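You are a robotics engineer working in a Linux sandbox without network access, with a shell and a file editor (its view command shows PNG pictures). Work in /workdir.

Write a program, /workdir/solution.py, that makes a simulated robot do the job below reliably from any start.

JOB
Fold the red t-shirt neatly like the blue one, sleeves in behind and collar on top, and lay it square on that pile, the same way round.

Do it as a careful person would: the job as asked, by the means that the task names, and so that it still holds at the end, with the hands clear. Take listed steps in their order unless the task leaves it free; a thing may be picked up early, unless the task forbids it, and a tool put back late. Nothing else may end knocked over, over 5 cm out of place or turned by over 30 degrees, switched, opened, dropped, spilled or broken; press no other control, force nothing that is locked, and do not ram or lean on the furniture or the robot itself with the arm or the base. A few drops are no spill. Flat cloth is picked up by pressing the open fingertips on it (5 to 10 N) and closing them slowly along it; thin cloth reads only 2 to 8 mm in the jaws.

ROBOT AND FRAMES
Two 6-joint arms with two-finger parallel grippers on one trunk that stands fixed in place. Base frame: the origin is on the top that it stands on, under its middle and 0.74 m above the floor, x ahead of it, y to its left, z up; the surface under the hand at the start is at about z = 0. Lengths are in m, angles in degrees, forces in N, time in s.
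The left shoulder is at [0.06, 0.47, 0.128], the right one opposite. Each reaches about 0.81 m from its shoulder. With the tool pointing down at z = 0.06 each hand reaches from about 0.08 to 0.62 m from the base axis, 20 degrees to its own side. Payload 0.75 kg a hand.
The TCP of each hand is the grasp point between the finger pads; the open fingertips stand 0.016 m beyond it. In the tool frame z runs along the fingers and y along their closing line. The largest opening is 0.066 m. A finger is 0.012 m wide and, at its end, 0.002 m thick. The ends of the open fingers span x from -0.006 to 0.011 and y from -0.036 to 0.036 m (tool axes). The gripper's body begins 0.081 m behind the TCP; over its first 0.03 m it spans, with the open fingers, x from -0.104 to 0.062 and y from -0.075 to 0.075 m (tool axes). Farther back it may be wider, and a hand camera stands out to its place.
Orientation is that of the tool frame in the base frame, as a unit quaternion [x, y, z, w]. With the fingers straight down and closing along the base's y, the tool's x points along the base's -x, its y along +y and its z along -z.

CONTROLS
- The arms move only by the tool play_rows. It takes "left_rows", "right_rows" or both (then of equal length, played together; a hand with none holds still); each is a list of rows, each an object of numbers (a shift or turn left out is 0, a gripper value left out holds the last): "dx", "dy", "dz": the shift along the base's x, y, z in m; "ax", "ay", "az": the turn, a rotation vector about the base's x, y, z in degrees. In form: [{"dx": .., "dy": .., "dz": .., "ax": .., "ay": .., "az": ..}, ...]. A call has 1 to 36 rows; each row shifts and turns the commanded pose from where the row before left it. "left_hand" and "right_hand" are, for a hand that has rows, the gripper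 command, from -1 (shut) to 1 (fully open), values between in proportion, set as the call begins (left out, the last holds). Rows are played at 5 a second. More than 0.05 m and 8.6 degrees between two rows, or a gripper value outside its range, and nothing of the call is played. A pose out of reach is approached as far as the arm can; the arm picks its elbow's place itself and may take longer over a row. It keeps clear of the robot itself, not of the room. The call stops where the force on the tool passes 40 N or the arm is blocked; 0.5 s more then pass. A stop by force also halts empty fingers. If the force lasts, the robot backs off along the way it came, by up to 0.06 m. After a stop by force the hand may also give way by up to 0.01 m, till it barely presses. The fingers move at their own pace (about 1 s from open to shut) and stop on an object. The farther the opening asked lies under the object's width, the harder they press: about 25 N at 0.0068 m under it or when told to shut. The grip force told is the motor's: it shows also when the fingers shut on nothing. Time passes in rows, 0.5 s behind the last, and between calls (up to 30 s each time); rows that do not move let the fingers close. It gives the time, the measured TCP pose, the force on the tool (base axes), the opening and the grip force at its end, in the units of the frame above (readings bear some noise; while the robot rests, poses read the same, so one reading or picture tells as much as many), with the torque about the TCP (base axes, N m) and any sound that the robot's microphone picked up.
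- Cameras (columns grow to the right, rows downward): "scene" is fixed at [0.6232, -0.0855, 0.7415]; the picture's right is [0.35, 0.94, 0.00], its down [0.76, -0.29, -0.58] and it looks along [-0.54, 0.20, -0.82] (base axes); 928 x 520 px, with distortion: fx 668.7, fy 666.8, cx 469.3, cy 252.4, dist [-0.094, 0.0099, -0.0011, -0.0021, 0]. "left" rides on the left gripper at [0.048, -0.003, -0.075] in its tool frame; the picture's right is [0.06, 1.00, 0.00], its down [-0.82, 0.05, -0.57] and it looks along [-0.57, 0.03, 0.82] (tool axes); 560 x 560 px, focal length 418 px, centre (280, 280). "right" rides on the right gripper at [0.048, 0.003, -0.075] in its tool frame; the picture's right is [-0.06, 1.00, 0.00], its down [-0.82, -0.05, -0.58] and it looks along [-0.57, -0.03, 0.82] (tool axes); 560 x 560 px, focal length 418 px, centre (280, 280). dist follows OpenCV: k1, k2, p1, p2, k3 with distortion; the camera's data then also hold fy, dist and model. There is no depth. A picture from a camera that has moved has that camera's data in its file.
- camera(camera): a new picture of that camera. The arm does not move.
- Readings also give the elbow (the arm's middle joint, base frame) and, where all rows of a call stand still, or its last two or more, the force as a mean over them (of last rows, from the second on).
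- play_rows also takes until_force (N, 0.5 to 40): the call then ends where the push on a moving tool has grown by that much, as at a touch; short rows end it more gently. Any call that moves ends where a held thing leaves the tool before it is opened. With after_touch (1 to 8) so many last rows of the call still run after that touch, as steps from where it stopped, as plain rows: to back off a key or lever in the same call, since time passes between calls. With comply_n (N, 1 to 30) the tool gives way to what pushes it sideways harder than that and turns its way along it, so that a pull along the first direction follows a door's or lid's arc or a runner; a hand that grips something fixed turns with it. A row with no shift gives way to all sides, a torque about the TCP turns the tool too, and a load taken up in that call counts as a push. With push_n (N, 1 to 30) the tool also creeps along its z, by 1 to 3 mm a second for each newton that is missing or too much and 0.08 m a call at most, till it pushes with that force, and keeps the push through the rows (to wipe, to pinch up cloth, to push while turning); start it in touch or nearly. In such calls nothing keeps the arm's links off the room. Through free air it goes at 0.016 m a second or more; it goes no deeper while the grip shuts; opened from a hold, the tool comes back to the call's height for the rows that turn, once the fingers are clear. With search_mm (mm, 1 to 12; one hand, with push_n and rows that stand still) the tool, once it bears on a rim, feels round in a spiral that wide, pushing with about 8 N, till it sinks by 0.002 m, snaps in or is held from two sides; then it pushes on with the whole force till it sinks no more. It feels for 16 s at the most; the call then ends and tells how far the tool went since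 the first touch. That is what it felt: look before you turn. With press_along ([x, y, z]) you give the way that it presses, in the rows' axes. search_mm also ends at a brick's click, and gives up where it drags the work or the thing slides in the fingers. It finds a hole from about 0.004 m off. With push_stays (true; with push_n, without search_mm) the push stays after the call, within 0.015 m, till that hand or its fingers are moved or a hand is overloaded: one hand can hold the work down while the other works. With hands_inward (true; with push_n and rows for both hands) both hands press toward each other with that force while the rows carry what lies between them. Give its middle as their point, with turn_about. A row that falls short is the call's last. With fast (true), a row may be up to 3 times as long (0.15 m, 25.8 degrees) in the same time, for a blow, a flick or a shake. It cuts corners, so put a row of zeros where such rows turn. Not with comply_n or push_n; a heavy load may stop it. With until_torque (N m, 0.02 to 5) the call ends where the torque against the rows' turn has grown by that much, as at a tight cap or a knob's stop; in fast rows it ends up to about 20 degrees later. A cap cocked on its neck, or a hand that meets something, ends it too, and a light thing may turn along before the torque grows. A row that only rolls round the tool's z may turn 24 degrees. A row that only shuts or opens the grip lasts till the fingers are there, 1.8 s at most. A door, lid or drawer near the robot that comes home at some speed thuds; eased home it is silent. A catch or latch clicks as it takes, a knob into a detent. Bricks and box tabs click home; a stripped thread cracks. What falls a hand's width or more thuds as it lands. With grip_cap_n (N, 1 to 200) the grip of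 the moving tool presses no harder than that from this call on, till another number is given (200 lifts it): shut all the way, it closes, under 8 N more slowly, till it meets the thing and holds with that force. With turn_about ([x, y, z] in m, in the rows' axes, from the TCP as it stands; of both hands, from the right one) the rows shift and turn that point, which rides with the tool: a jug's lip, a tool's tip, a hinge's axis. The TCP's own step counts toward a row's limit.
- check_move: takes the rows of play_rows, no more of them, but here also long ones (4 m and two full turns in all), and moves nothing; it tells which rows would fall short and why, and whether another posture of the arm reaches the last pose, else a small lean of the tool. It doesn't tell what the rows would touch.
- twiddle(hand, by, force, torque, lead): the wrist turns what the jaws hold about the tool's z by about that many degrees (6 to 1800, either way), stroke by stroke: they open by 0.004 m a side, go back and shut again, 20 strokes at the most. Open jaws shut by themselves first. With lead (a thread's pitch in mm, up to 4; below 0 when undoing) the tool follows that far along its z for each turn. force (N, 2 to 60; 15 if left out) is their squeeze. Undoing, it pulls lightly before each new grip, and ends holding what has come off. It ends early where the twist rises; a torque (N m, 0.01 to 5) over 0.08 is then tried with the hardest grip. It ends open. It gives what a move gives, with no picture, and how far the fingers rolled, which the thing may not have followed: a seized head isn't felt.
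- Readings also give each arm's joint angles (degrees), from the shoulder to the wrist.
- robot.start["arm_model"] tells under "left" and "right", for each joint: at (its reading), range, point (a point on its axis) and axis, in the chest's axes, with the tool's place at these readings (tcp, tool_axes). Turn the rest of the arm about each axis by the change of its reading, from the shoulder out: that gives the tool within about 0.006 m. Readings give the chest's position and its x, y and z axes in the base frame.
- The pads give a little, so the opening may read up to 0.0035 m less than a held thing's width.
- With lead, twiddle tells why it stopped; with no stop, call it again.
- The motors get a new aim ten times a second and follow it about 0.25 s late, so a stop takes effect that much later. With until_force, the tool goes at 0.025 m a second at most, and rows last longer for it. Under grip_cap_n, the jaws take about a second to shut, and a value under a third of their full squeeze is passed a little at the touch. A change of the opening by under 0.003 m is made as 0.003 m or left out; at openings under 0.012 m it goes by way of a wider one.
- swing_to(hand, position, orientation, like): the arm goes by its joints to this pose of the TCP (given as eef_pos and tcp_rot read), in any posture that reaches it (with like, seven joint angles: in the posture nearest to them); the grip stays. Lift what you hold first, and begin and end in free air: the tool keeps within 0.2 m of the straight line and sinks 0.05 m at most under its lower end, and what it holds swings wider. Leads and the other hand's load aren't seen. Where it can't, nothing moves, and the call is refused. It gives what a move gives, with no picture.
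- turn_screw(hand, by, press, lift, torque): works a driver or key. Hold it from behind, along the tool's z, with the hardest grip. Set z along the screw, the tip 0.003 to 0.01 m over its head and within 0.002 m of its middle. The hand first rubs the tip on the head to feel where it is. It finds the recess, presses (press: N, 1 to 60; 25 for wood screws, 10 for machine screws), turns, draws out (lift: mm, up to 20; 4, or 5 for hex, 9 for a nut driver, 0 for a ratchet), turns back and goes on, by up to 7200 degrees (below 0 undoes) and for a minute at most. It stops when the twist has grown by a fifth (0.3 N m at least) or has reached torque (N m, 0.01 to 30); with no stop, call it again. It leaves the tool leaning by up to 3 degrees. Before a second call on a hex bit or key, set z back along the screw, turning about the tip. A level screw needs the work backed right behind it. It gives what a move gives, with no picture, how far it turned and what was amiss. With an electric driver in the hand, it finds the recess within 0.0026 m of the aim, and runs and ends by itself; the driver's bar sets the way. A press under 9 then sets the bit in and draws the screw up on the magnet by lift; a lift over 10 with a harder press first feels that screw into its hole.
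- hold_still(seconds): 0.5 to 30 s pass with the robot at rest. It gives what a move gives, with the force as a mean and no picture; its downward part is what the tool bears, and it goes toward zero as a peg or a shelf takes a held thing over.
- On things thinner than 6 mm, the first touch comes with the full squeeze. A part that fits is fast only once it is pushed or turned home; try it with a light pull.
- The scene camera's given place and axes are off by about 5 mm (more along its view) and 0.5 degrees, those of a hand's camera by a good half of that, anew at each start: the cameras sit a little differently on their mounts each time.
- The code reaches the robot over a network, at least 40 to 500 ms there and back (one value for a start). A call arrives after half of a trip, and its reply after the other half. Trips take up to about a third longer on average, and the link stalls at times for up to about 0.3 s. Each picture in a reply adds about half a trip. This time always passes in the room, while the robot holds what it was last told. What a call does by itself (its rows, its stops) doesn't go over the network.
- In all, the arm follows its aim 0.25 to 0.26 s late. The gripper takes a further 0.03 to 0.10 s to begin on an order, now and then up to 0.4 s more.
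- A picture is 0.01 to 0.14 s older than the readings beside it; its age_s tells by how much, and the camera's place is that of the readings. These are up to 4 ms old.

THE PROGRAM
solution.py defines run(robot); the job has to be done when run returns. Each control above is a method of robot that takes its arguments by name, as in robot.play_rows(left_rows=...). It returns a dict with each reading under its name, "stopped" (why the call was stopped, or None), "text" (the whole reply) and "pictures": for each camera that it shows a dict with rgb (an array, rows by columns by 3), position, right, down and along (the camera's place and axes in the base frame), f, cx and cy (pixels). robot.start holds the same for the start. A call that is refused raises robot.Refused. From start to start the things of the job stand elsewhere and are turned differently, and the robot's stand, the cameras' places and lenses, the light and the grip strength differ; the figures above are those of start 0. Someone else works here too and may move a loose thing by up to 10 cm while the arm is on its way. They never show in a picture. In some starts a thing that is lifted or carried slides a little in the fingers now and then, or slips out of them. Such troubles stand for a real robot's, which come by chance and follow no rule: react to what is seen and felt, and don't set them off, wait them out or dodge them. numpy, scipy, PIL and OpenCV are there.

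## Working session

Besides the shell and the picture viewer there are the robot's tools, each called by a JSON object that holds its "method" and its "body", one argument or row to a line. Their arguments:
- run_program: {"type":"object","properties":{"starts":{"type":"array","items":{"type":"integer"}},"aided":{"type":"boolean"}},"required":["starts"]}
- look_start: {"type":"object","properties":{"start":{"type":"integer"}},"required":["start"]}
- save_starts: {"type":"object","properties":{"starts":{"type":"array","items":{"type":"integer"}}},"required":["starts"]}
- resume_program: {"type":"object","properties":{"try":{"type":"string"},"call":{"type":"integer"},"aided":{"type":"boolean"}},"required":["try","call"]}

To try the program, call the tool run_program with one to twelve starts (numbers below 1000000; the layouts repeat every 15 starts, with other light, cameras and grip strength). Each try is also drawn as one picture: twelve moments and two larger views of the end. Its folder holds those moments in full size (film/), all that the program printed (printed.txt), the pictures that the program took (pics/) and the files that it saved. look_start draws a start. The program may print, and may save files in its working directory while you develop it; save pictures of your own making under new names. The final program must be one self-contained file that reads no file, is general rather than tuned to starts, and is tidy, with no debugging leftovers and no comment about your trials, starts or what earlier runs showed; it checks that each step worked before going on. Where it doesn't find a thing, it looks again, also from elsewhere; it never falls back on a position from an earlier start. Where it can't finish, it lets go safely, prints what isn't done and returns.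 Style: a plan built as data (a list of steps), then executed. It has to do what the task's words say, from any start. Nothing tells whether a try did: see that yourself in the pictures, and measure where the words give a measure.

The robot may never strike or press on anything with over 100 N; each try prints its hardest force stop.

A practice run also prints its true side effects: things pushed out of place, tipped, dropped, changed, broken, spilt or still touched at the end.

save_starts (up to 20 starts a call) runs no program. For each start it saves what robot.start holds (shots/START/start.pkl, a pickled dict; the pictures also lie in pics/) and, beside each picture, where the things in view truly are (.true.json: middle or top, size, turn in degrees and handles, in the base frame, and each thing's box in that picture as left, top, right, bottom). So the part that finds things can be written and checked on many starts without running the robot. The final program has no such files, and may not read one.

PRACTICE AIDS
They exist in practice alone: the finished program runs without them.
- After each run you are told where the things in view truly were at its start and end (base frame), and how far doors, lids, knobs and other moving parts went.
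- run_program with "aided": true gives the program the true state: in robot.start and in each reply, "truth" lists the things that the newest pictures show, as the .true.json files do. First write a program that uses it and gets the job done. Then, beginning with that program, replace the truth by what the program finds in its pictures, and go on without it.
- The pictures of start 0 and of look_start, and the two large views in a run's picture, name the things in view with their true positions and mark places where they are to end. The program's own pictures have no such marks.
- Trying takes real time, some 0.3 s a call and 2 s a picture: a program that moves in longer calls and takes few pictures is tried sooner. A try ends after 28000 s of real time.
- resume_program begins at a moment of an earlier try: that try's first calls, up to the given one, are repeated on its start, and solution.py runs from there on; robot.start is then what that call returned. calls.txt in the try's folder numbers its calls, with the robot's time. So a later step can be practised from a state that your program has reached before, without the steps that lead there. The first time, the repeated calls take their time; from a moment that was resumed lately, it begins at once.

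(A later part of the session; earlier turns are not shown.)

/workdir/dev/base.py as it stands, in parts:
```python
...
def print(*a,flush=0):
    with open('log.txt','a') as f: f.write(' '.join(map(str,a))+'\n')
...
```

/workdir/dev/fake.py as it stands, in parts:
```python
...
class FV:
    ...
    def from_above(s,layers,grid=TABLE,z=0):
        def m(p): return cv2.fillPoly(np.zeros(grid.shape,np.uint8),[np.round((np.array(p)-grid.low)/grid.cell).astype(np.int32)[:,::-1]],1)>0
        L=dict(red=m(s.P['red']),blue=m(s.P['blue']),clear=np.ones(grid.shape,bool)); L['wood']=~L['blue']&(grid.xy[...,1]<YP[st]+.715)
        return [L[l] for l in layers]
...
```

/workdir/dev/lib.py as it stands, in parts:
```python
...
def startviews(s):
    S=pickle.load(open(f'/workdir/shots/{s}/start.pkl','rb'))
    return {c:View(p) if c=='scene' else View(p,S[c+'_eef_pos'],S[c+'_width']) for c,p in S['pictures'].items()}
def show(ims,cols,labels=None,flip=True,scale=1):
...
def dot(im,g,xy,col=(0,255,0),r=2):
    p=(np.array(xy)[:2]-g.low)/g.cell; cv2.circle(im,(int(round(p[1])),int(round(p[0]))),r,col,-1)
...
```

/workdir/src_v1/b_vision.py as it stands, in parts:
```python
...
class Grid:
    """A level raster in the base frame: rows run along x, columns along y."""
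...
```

View /workdir/pics/a.png

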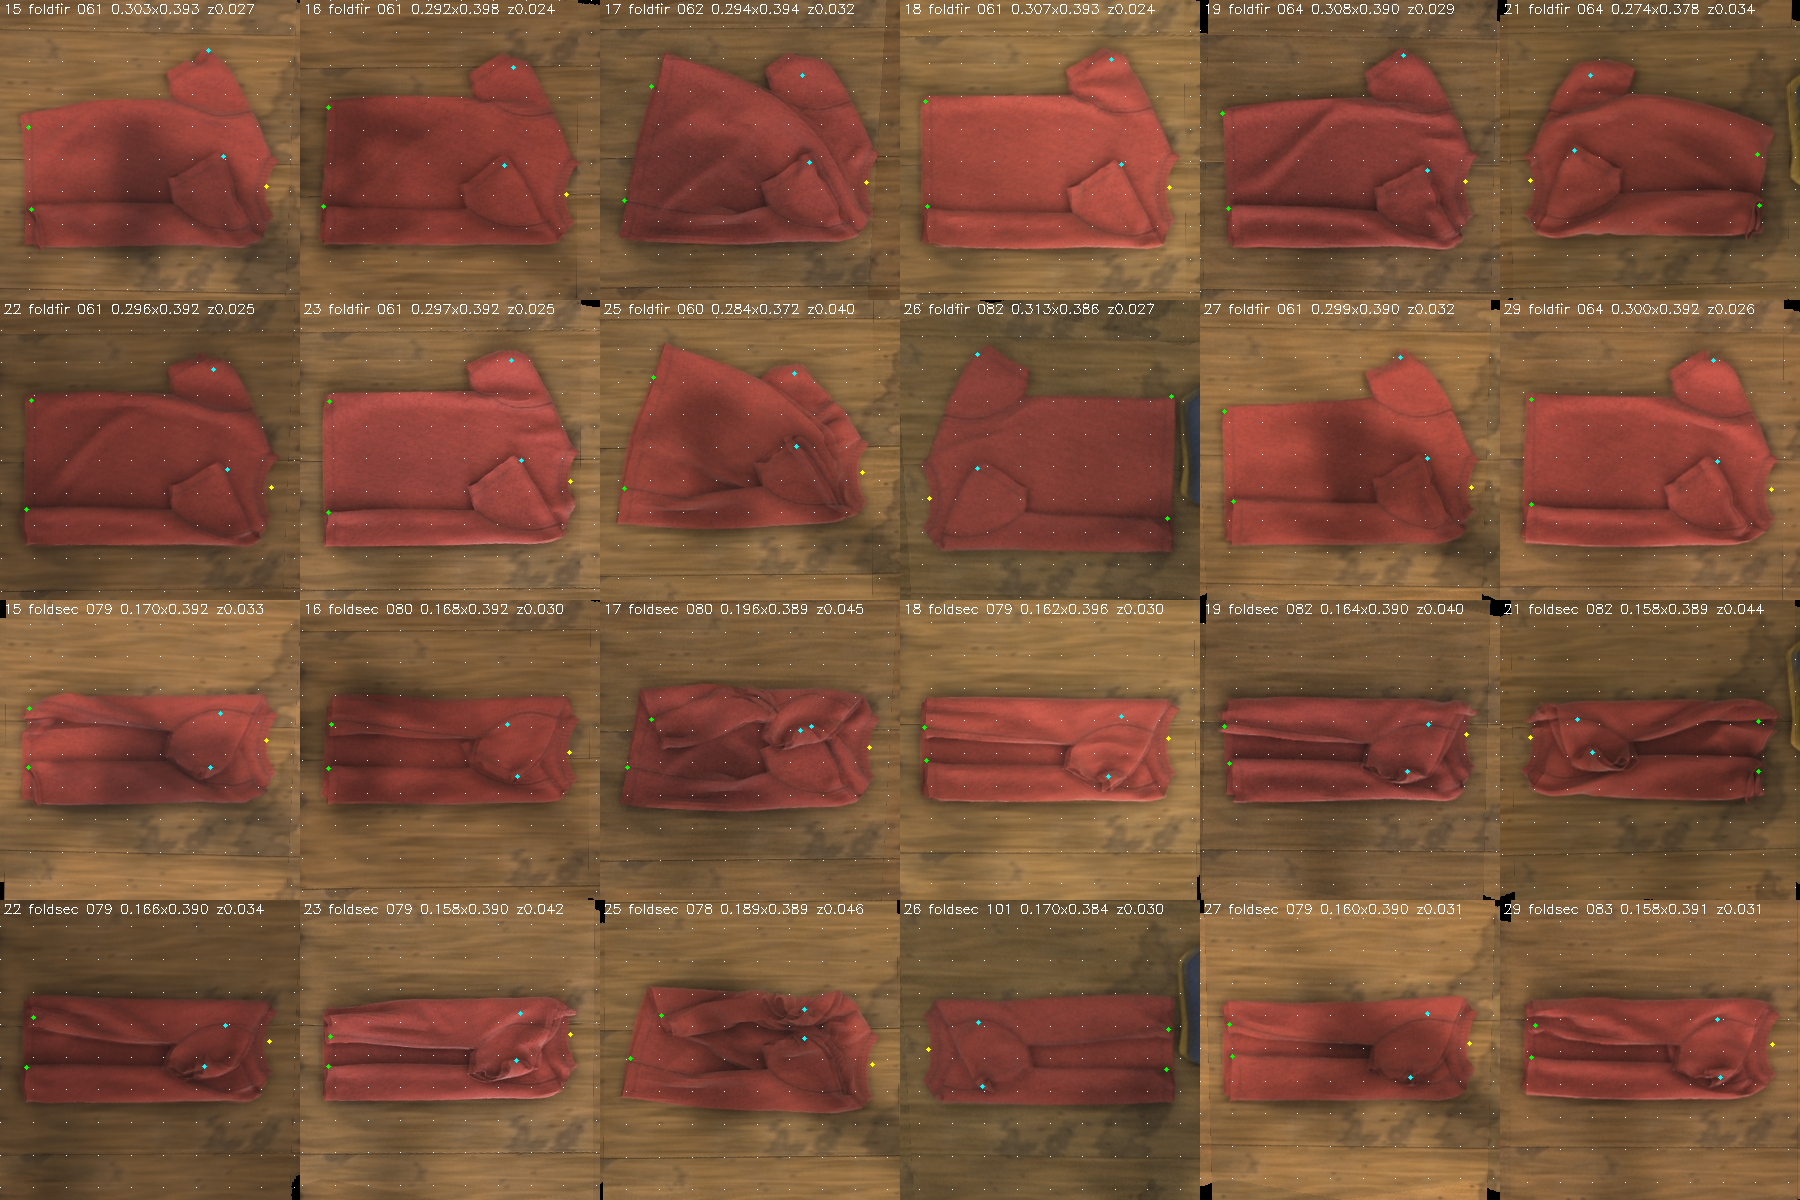

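View /workdir/pics/m.png

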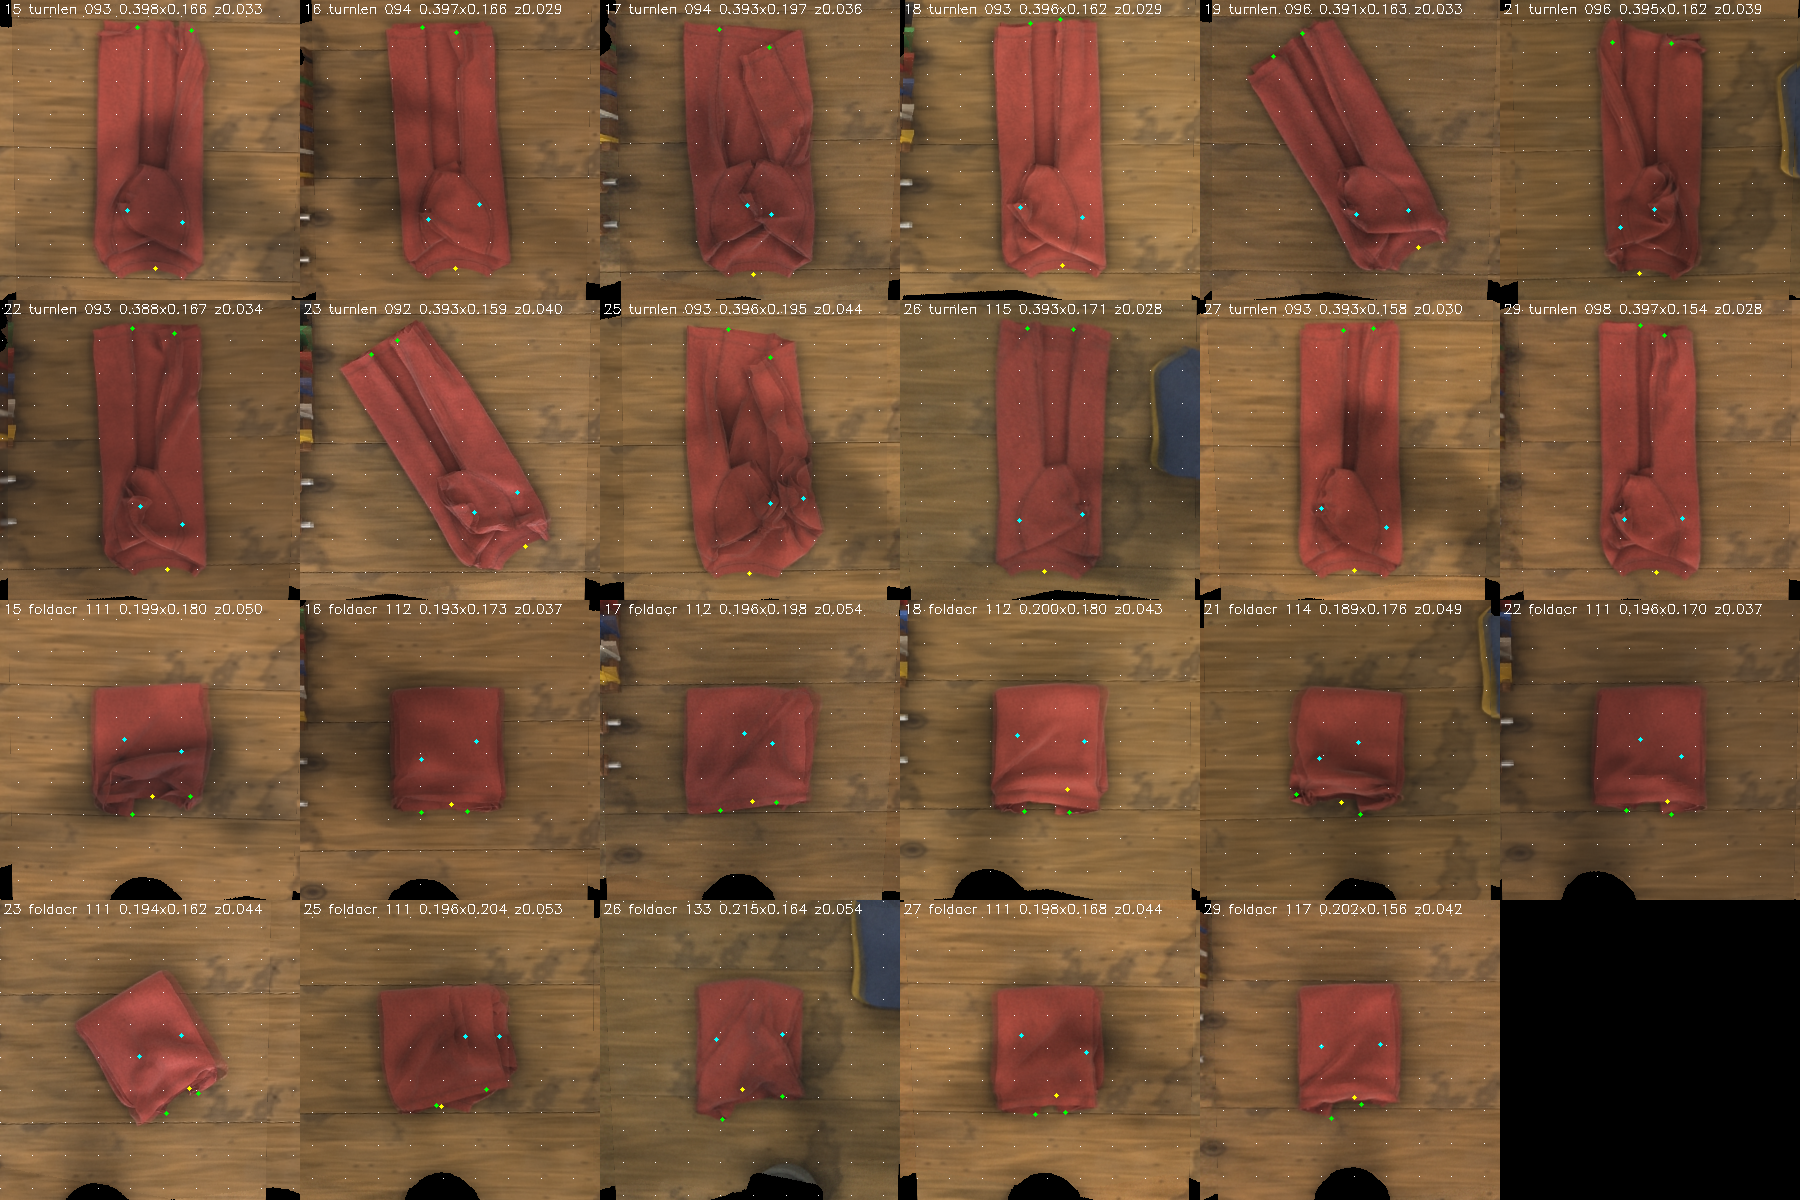

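```bash
cd /workdir/dev; python3 top.py 8 230 0.16 '012:15,16,17,18,21,22,23,26,27,29:~scene_layonpile@*,layonpile@-1'; cd ..; for s in 15 16 17 18 21 22 23 25 26 27 29; do echo "== $s"; grep "layonpile #" runs/012_start$s/log.txt | grep -v truth | tail -7 | head -2 | cut -c18-200; done
```

```text
== 15
#150 t247 l [0.451 0.02  0.007] [-88   2 -31] e [ 1 -1 -1] F [0 1 8] w55.3 r [ 0.458 -0.089  0.017] [92  0 31] e [ 0  0 -1] F [ 1 -1  9] w55.5 
#151 t252 l [0.454 0.022 0.007] [-88   2 -31] e [3 2 0] F [-1  2  8] w6.8 r [ 0.458 -0.088  0.015] [92  0 31] e [ 0  1 -2] F [1 0 9] w4.9 
== 16
#152 t252 l [0.452 0.007 0.008] [-88  13 -30] e [0 0 0] F [-2  4  9] w56.3 r [ 0.458 -0.099  0.015] [91 12 31] e [ 0  0 -1] F [2 1 7] w55.6 
#153 t255 l [0.457 0.006 0.011] [-88  14 -30] e [5 0 3] F [0 0 9] w6.0 r [ 0.458 -0.099  0.01 ] [92 12 31] e [ 0  0 -5] F [1 0 6] w7.5 
== 17
#152 t258 l [0.458 0.024 0.011] [-88  13 -27] e [0 0 0] F [-2  2  9] w65.9 r [ 0.468 -0.102  0.022] [92 12 28] e [-1  0 -1] F [2 1 9] w65.4 
#153 t261 l [0.46  0.026 0.007] [-88  13 -27] e [ 2  1 -4] F [-2  1  2] w5.0 r [ 0.462 -0.104  0.01 ] [92 11 27] e [ -5  -2 -11] F [-1 -1  2] w2.1 
== 18
#153 t250 l [ 0.447 -0.034  0.009] [-83  15 -21] e [0 0 0] F [-2  3 11] w45.0 r [ 0.454 -0.142  0.006] [-89  12  16] e [ 1  1 -1] F [ 1  1 10] w44.5 
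#154 t251 l [ 0.447 -0.037  0.007] [-84  15 -21] e [ 0 -2 -2] F [1 0 6] w3.5 r [ 0.451 -0.142  0.004] [-88  12  16] e [-3  1 -2] F [-3 -1  6] w3.5 
== 21
#171 t277 l [0.462 0.018 0.014] [-92  19 -31] e [0 0 0] F [-4  4 10] w56.1 r [ 0.461 -0.081  0.019] [88 22 31] e [ 0  0 -1] F [ 1  0 10] w55.2 
#172 t283 l [0.463 0.019 0.008] [-92  19 -31] e [ 1  1 -6] F [0 1 3] w5.7 r [ 0.456 -0.083  0.008] [89 21 30] e [ -4  -2 -11] F [0 0 2] w5.7 
== 22
#162 t275 l [ 0.436 -0.039  0.011] [-98  -4 -31] e [ 1 -1 -1] F [2 0 9] w65.7 r [ 0.428 -0.14   0.017] [82  5 31] e [ 0  0 -1] F [3 1 9] w65.6 
#163 t281 l [ 0.443 -0.036  0.012] [-98  -3 -31] e [6 3 1] F [-1  2  8] w6.7 r [ 0.424 -0.141  0.009] [82  4 30] e [-4 -1 -8] F [1 1 4] w8.3 
== 23
#151 t314 l [ 0.463 -0.002  0.012] [-88   2 -31] e [ 0 -1  0] F [-3  4  8] w44.8 r [ 0.467 -0.103  0.008] [92  0 31] e [ 0  1 -1] F [ 0 -2  8] w44.4 
#152 t316 l [ 0.467 -0.001  0.013] [-88   2 -31] e [3 1 0] F [0 1 8] w3.3 r [ 0.466 -0.102  0.008] [92 -1 31] e [-1  1 -1] F [1 0 8] w4.8 
== 25
#153 t265 l [0.462 0.017 0.006] [-88   2 -28] e [ 1 -1  0] F [0 1 8] w44.7 r [ 0.462 -0.108  0.006] [93  0 28] e [0 0 0] F [-3 -2  9] w44.5 
#154 t267 l [0.465 0.02  0.004] [-88   2 -28] e [ 3  3 -2] F [-1  0  8] w3.5 r [ 0.464 -0.108  0.006] [92  0 28] e [2 0 0] F [-1 -1  8] w1.5 
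== 26
#183 t288 l [0.456 0.088 0.009] [-86  14 -30] e [0 0 0] F [-3  6 13] w56.1 r [ 0.463 -0.015  0.016] [94 10 31] e [0 0 0] F [-2 -4  8] w56.1 
#184 t289 l [0.454 0.086 0.004] [-87  14 -30] e [-2 -2 -4] F [-2  1  4] w3.3 r [ 0.462 -0.013  0.013] [94 11 32] e [-1  2 -3] F [2 1 5] w2.2 
== 27
#150 t259 l [0.449 0.01  0.012] [-89  21 -30] e [0 0 0] F [-2  3  9] w65.7 r [ 0.462 -0.09   0.033] [91 21 32] e [0 0 0] F [4 2 9] w64.4 
#151 t260 l [0.447 0.011 0.007] [-89  21 -30] e [-1  1 -5] F [0 1 2] w2.6 r [ 0.45  -0.092  0.018] [92 19 31] e [-11  -2 -15] F [0 1 2] w2.0 
== 29
#157 t252 l [0.455 0.005 0.01 ] [-88  13 -30] e [0 0 0] F [ 0  2 10] w56.1 r [ 0.46  -0.1    0.008] [92 12 31] e [ 0  0 -2] F [1 0 8] w55.2 
#158 t258 l [0.452 0.003 0.006] [-88  13 -30] e [-3 -2 -4] F [0 1 4] w5.3 r [ 0.457 -0.101  0.   ] [92 11 31] e [-3 -1 -8] F [1 0 3] w3.7 
```

View /workdir/pics/m.png

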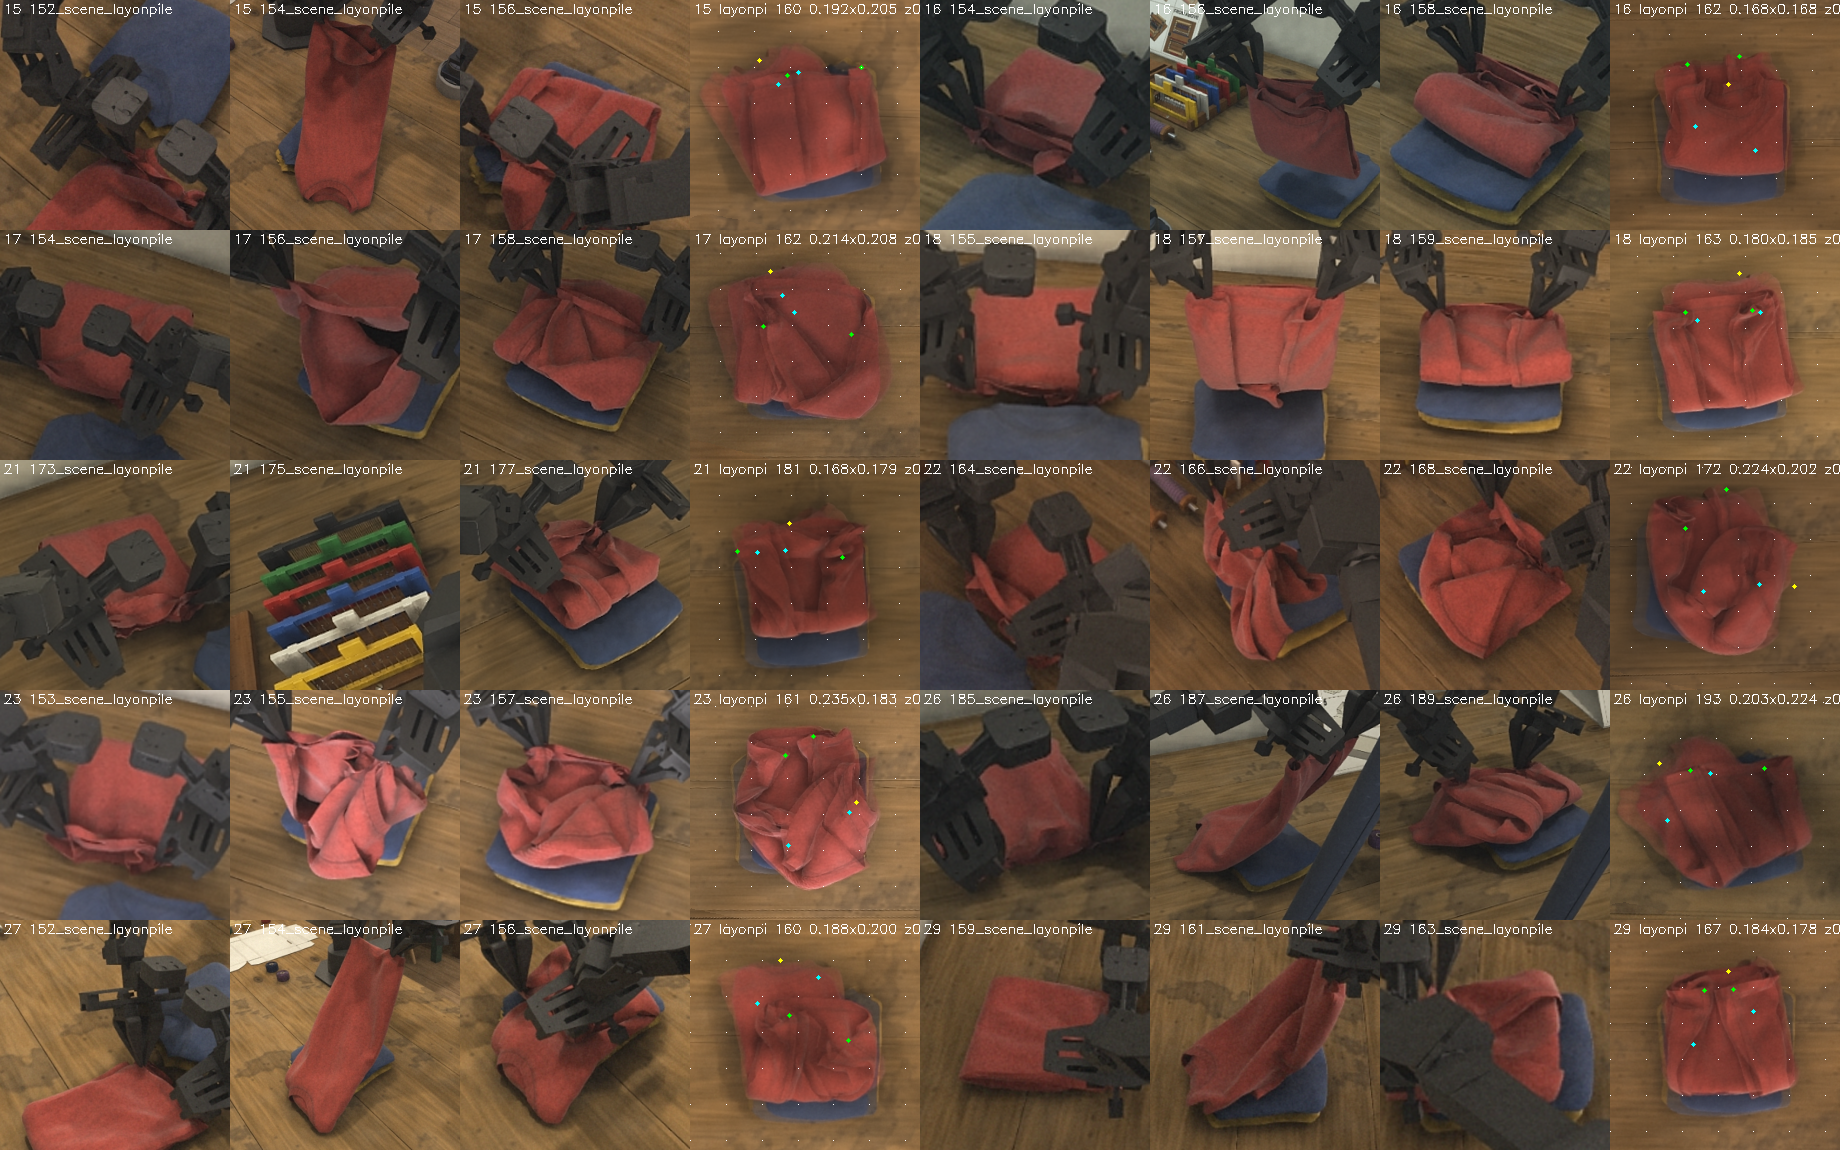

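```bash
cd /workdir
cd dev; python3 - <<'E'
from lib import *
ims=[]
g=Grid((-.3,-.7),(.75,.5),.002)
for s in (0,3,5,9):
    v=startviews(s)['scene']; im=np.ascontiguousarray(v.from_above(('rgb',),g)[0])
    for x in np.arange(-.3,.75,.1):
        for y in np.arange(-.7,.5,.1): dot(im,g,(x,y),(0,255,0) if abs(x)<1e-6 or abs(y)<1e-6 else (255,255,255),1)
    ims.append(im)
show(ims,2)
E
```

```text
(no output)
```

View /workdir/pics/m.png

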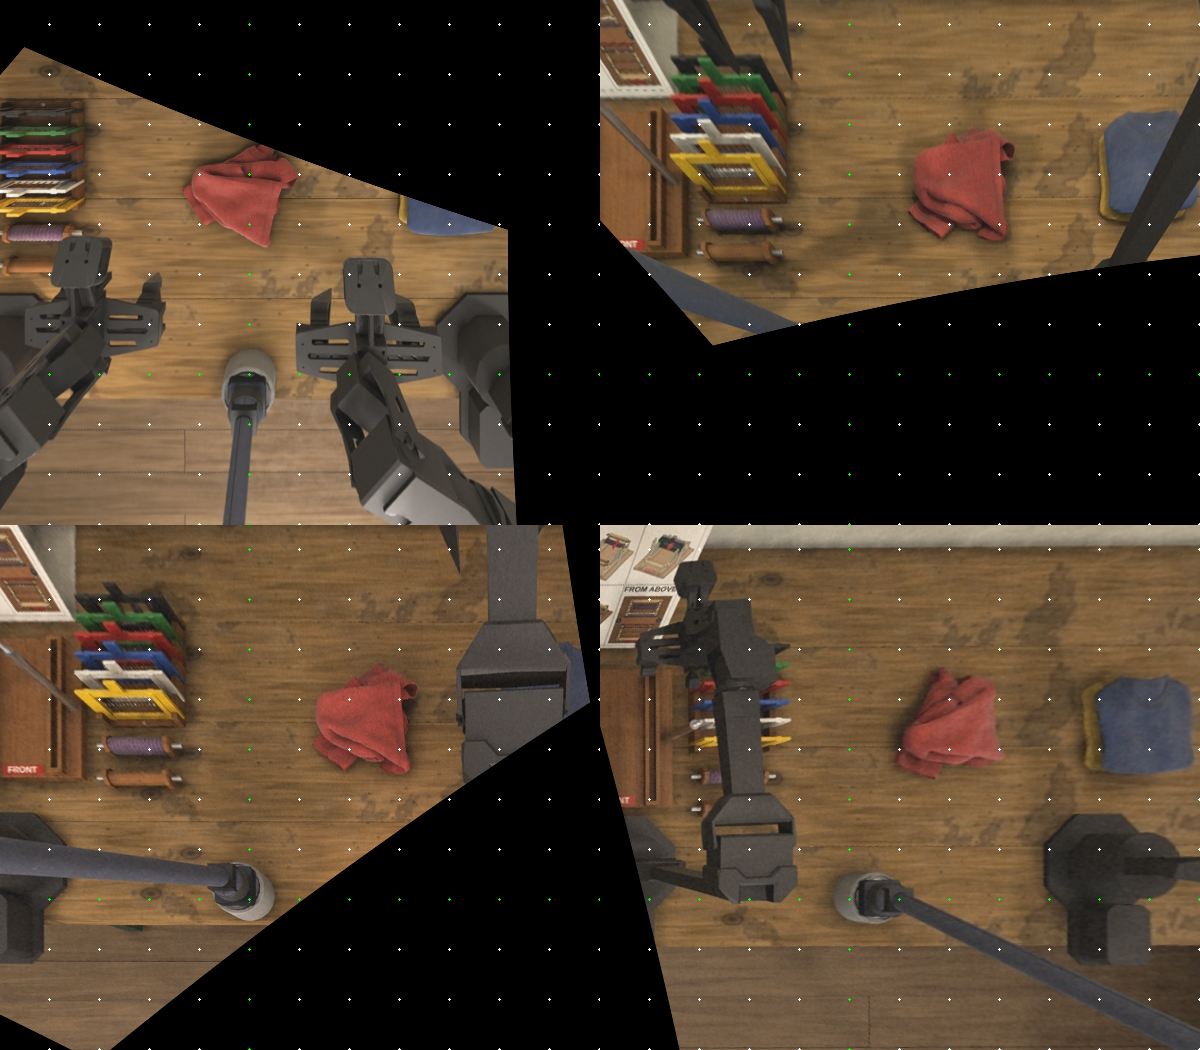

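```bash
cd /workdir; cat > dev/pw.py <<'E'
# pw.py RUN tag [starts]: per pinch: z, lean, force, width before/after closing, widths after later legs
import sys,glob,re
for D in sorted(glob.glob('/workdir/runs/%03d_*'%int(sys.argv[1]))):
    s=D.split('start')[1]
    if len(sys.argv)>3 and s not in sys.argv[3].split(','): continue
    R=[]
    for l in open(D+'/log.txt'):
        if f'] {sys.argv[2]} #' in l and 'truth' not in l:
            R.append({h:(float(p.split()[2]),[int(x) for x in a.split()],int(F.split()[2]),float(w)) for h,p,a,F,w in re.findall(r' ([lr]) \[([^\]]*)\] \[([^\]]*)\] e \[[^\]]*\] F \[([^\]]*)\] w([-\d.]+)',l)})
    for i in range(1,len(R)):
        if R[i].keys()==R[i-1].keys() and all(R[i][h][3]<15<R[i-1][h][3] for h in R[i]):
            print(s,' | '.join('%s z%2d %-14s F%2d>%2d w%.1f>%s'%(h,R[i][h][0]*1000,R[i][h][1],R[i-1][h][2],R[i][h][2],R[i][h][3],'>'.join('%.1f'%r[h][3] for r in R[i+1:i+3] if h in r)) for h in R[i]))
E
python3 dev/pw.py 12 foldfirstside; echo; python3 dev/pw.py 12 foldsecondside; echo; python3 dev/pw.py 12 foldacross; cd dev;  python3 top.py 6 270 0.23 012::layflat@-1 '012:15,16,17,19,21,25:~scene_foldfirstside@1'
```

```text
15 l z 1 [-2, 0, 0]     F 9> 6 w4.0>2.5>2.5 | r z 3 [188, 31, 5]   F 7> 6 w5.3>3.0>3.0
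16 l z 2 [-4, 0, 0]     F 8> 8 w3.4>3.2>3.2 | r z 7 [187, 24, 4]   F 6> 7 w3.6>3.2>3.2
17 l z 5 [-3, 0, 0]     F 8> 6 w5.4>1.9>1.9 | r z 1 [188, 25, 4]   F 8> 7 w6.2>3.0>2.9
18 l z 3 [-4, 0, -1]    F 8> 9 w3.7>3.5>3.5 | r z 3 [182, 10, 1]   F 7> 7 w3.5>3.2>3.2
19 l z 2 [-1, 1, -1]    F10> 9 w3.2>2.9>2.9 | r z 1 [189, 31, 6]   F 6> 8 w4.0>3.9>3.7
21 l z 8 [-198, 30, -11] F 8> 7 w7.5>3.0>3.0 | r z 6 [-2, 0, 0]     F 9> 6 w4.8>1.8>1.5
22 l z 5 [-5, 0, 0]     F 9> 6 w3.1>2.4>2.4 | r z 2 [176, 10, 0]   F 7> 6 w3.0>2.7>2.7
23 l z 3 [-3, 0, 0]     F 8> 6 w3.7>3.3>3.3 | r z 6 [187, 25, 4]   F 7> 6 w3.0>3.0>2.6
25 l z 2 [-2, 0, -1]    F 8> 7 w2.0>1.8>1.8 | r z 8 [188, 28, 5]   F 5> 6 w4.0>3.7>3.7
26 l z 1 [-180, 10, -1] F 8> 7 w2.6>2.4>2.2 | r z 3 [1, 0, 1]      F 8> 6 w3.5>3.3>3.3
27 l z 1 [-1, 0, 0]     F 9> 7 w3.6>3.6>3.6 | r z 6 [185, 27, 3]   F 8> 7 w3.3>3.0>3.0
29 l z 3 [-3, 0, -1]    F10> 9 w6.2>2.8>2.5 | r z 4 [182, 28, 2]   F 5> 8 w3.7>3.4>3.4

15 l z 3 [-89, 1, -7]   F 8> 7 w2.7>2.5>2.5 | r z 4 [92, 0, 6]     F 8> 8 w4.0>3.6>3.6
16 l z 2 [-90, 1, -8]   F 7>10 w2.4>2.4>2.4 | r z 3 [90, 1, 7]     F 9> 9 w4.9>4.8>4.8
17 l z 4 [-85, 2, -15]  F 7> 7 w3.0>3.0>3.0 | r z 4 [91, 0, 6]     F 9> 6 w3.5>3.5>3.5
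18 l z 3 [-90, 0, -6]   F 7> 8 w2.2>2.2>2.2 | r z 2 [90, 1, 7]     F10>11 w6.3>5.5>3.7
19 l z 1 [-90, 1, -7]   F 9>11 w2.9>2.9>2.9 | r z 3 [91, 0, 6]     F 8> 7 w6.3>6.1>4.0
21 l z 2 [-92, 0, -7]   F 8> 8 w3.6>3.6>3.3 | r z 4 [89, 0, 7]     F 8> 8 w3.6>3.6>3.6
22 l z 4 [-91, 0, -6]   F 7> 6 w2.4>2.4>2.4 | r z 1 [89, 1, 6]     F 8> 8 w4.3>4.2>4.2
23 l z 4 [-90, 0, -7]   F 7> 6 w3.0>3.0>3.0 | r z 2 [91, 0, 7]     F10>10 w3.7>3.3>3.3
25 l z 0 [-88, 0, -13]  F 8> 7 w2.5>2.2>2.2 | r z 3 [92, 0, 13]    F 8> 8 w4.7>4.5>4.3
26 l z 3 [-90, 0, -6]   F 7> 5 w2.2>2.2>2.2 | r z 5 [90, 1, 7]     F 8> 4 w3.1>2.9>2.9
27 l z 2 [-89, 0, -6]   F 9> 6 w3.0>3.0>3.0 | r z 2 [93, 0, 7]     F 9> 8 w5.6>5.0>3.3
29 l z 3 [-90, 0, -6]   F 8> 7 w2.2>2.2>2.2 | r z-3 [91, 0, 6]     F 8> 7 w3.7>3.7>3.7

15 l z 6 [-90, 0, -31]  F 8> 6 w3.2>3.0>3.0 | r z14 [90, 0, 31]    F 7> 7 w6.1>3.6>3.4
16 l z 3 [-86, 2, -31]  F 6> 6 w3.7>3.6>3.6 | r z 6 [94, -1, 31]   F 5> 6 w4.3>4.1>4.1
17 l z 5 [-90, 0, -28]  F 7> 8 w4.0>3.8>3.5 | r z 9 [90, 0, 28]    F 8> 6 w2.4>2.4>2.4
18 l z 7 [-84, 4, -37]  F 7> 9 w4.3>4.3>4.3 | r z 5 [92, 1, 25]    F 7> 6 w4.5>4.5>4.3
21 l z 5 [-92, -1, -31] F 7> 7 w3.9>3.6>3.6 | r z 4 [86, 2, 31]    F 7> 6 w3.6>3.6>3.6
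22 l z 9 [-85, 4, -37]  F 7> 7 w3.1>3.0>2.9 | r z 1 [90, 1, 25]    F 6> 7 w3.9>3.9>3.6
23 l z 5 [-59, 4, -5]   F 7> 8 w4.1>4.1>3.7 | r z 4 [-88, -1, 43]  F 7> 6 w3.3>3.3>3.3
25 l z 0 [-86, 3, -31]  F 8> 9 w4.5>4.0>4.0 | r z 6 [94, -2, 31]   F 7> 6 w2.2>2.2>2.0
26 l z 9 [-91, 0, -31]  F 8> 6 w3.5>3.5>3.3 | r z14 [89, 1, 31]    F 8> 6 w2.6>2.6>2.6
27 l z 7 [-90, 0, -31]  F 7> 7 w3.6>3.3>3.3 | r z 5 [90, 0, 31]    F 6> 6 w3.6>3.6>3.3
29 l z 7 [-90, 1, -31]  F 8> 7 w3.1>3.1>2.8 | r z-5 [90, 0, 31]    F 6> 6 w2.5>2.2>2.2
```

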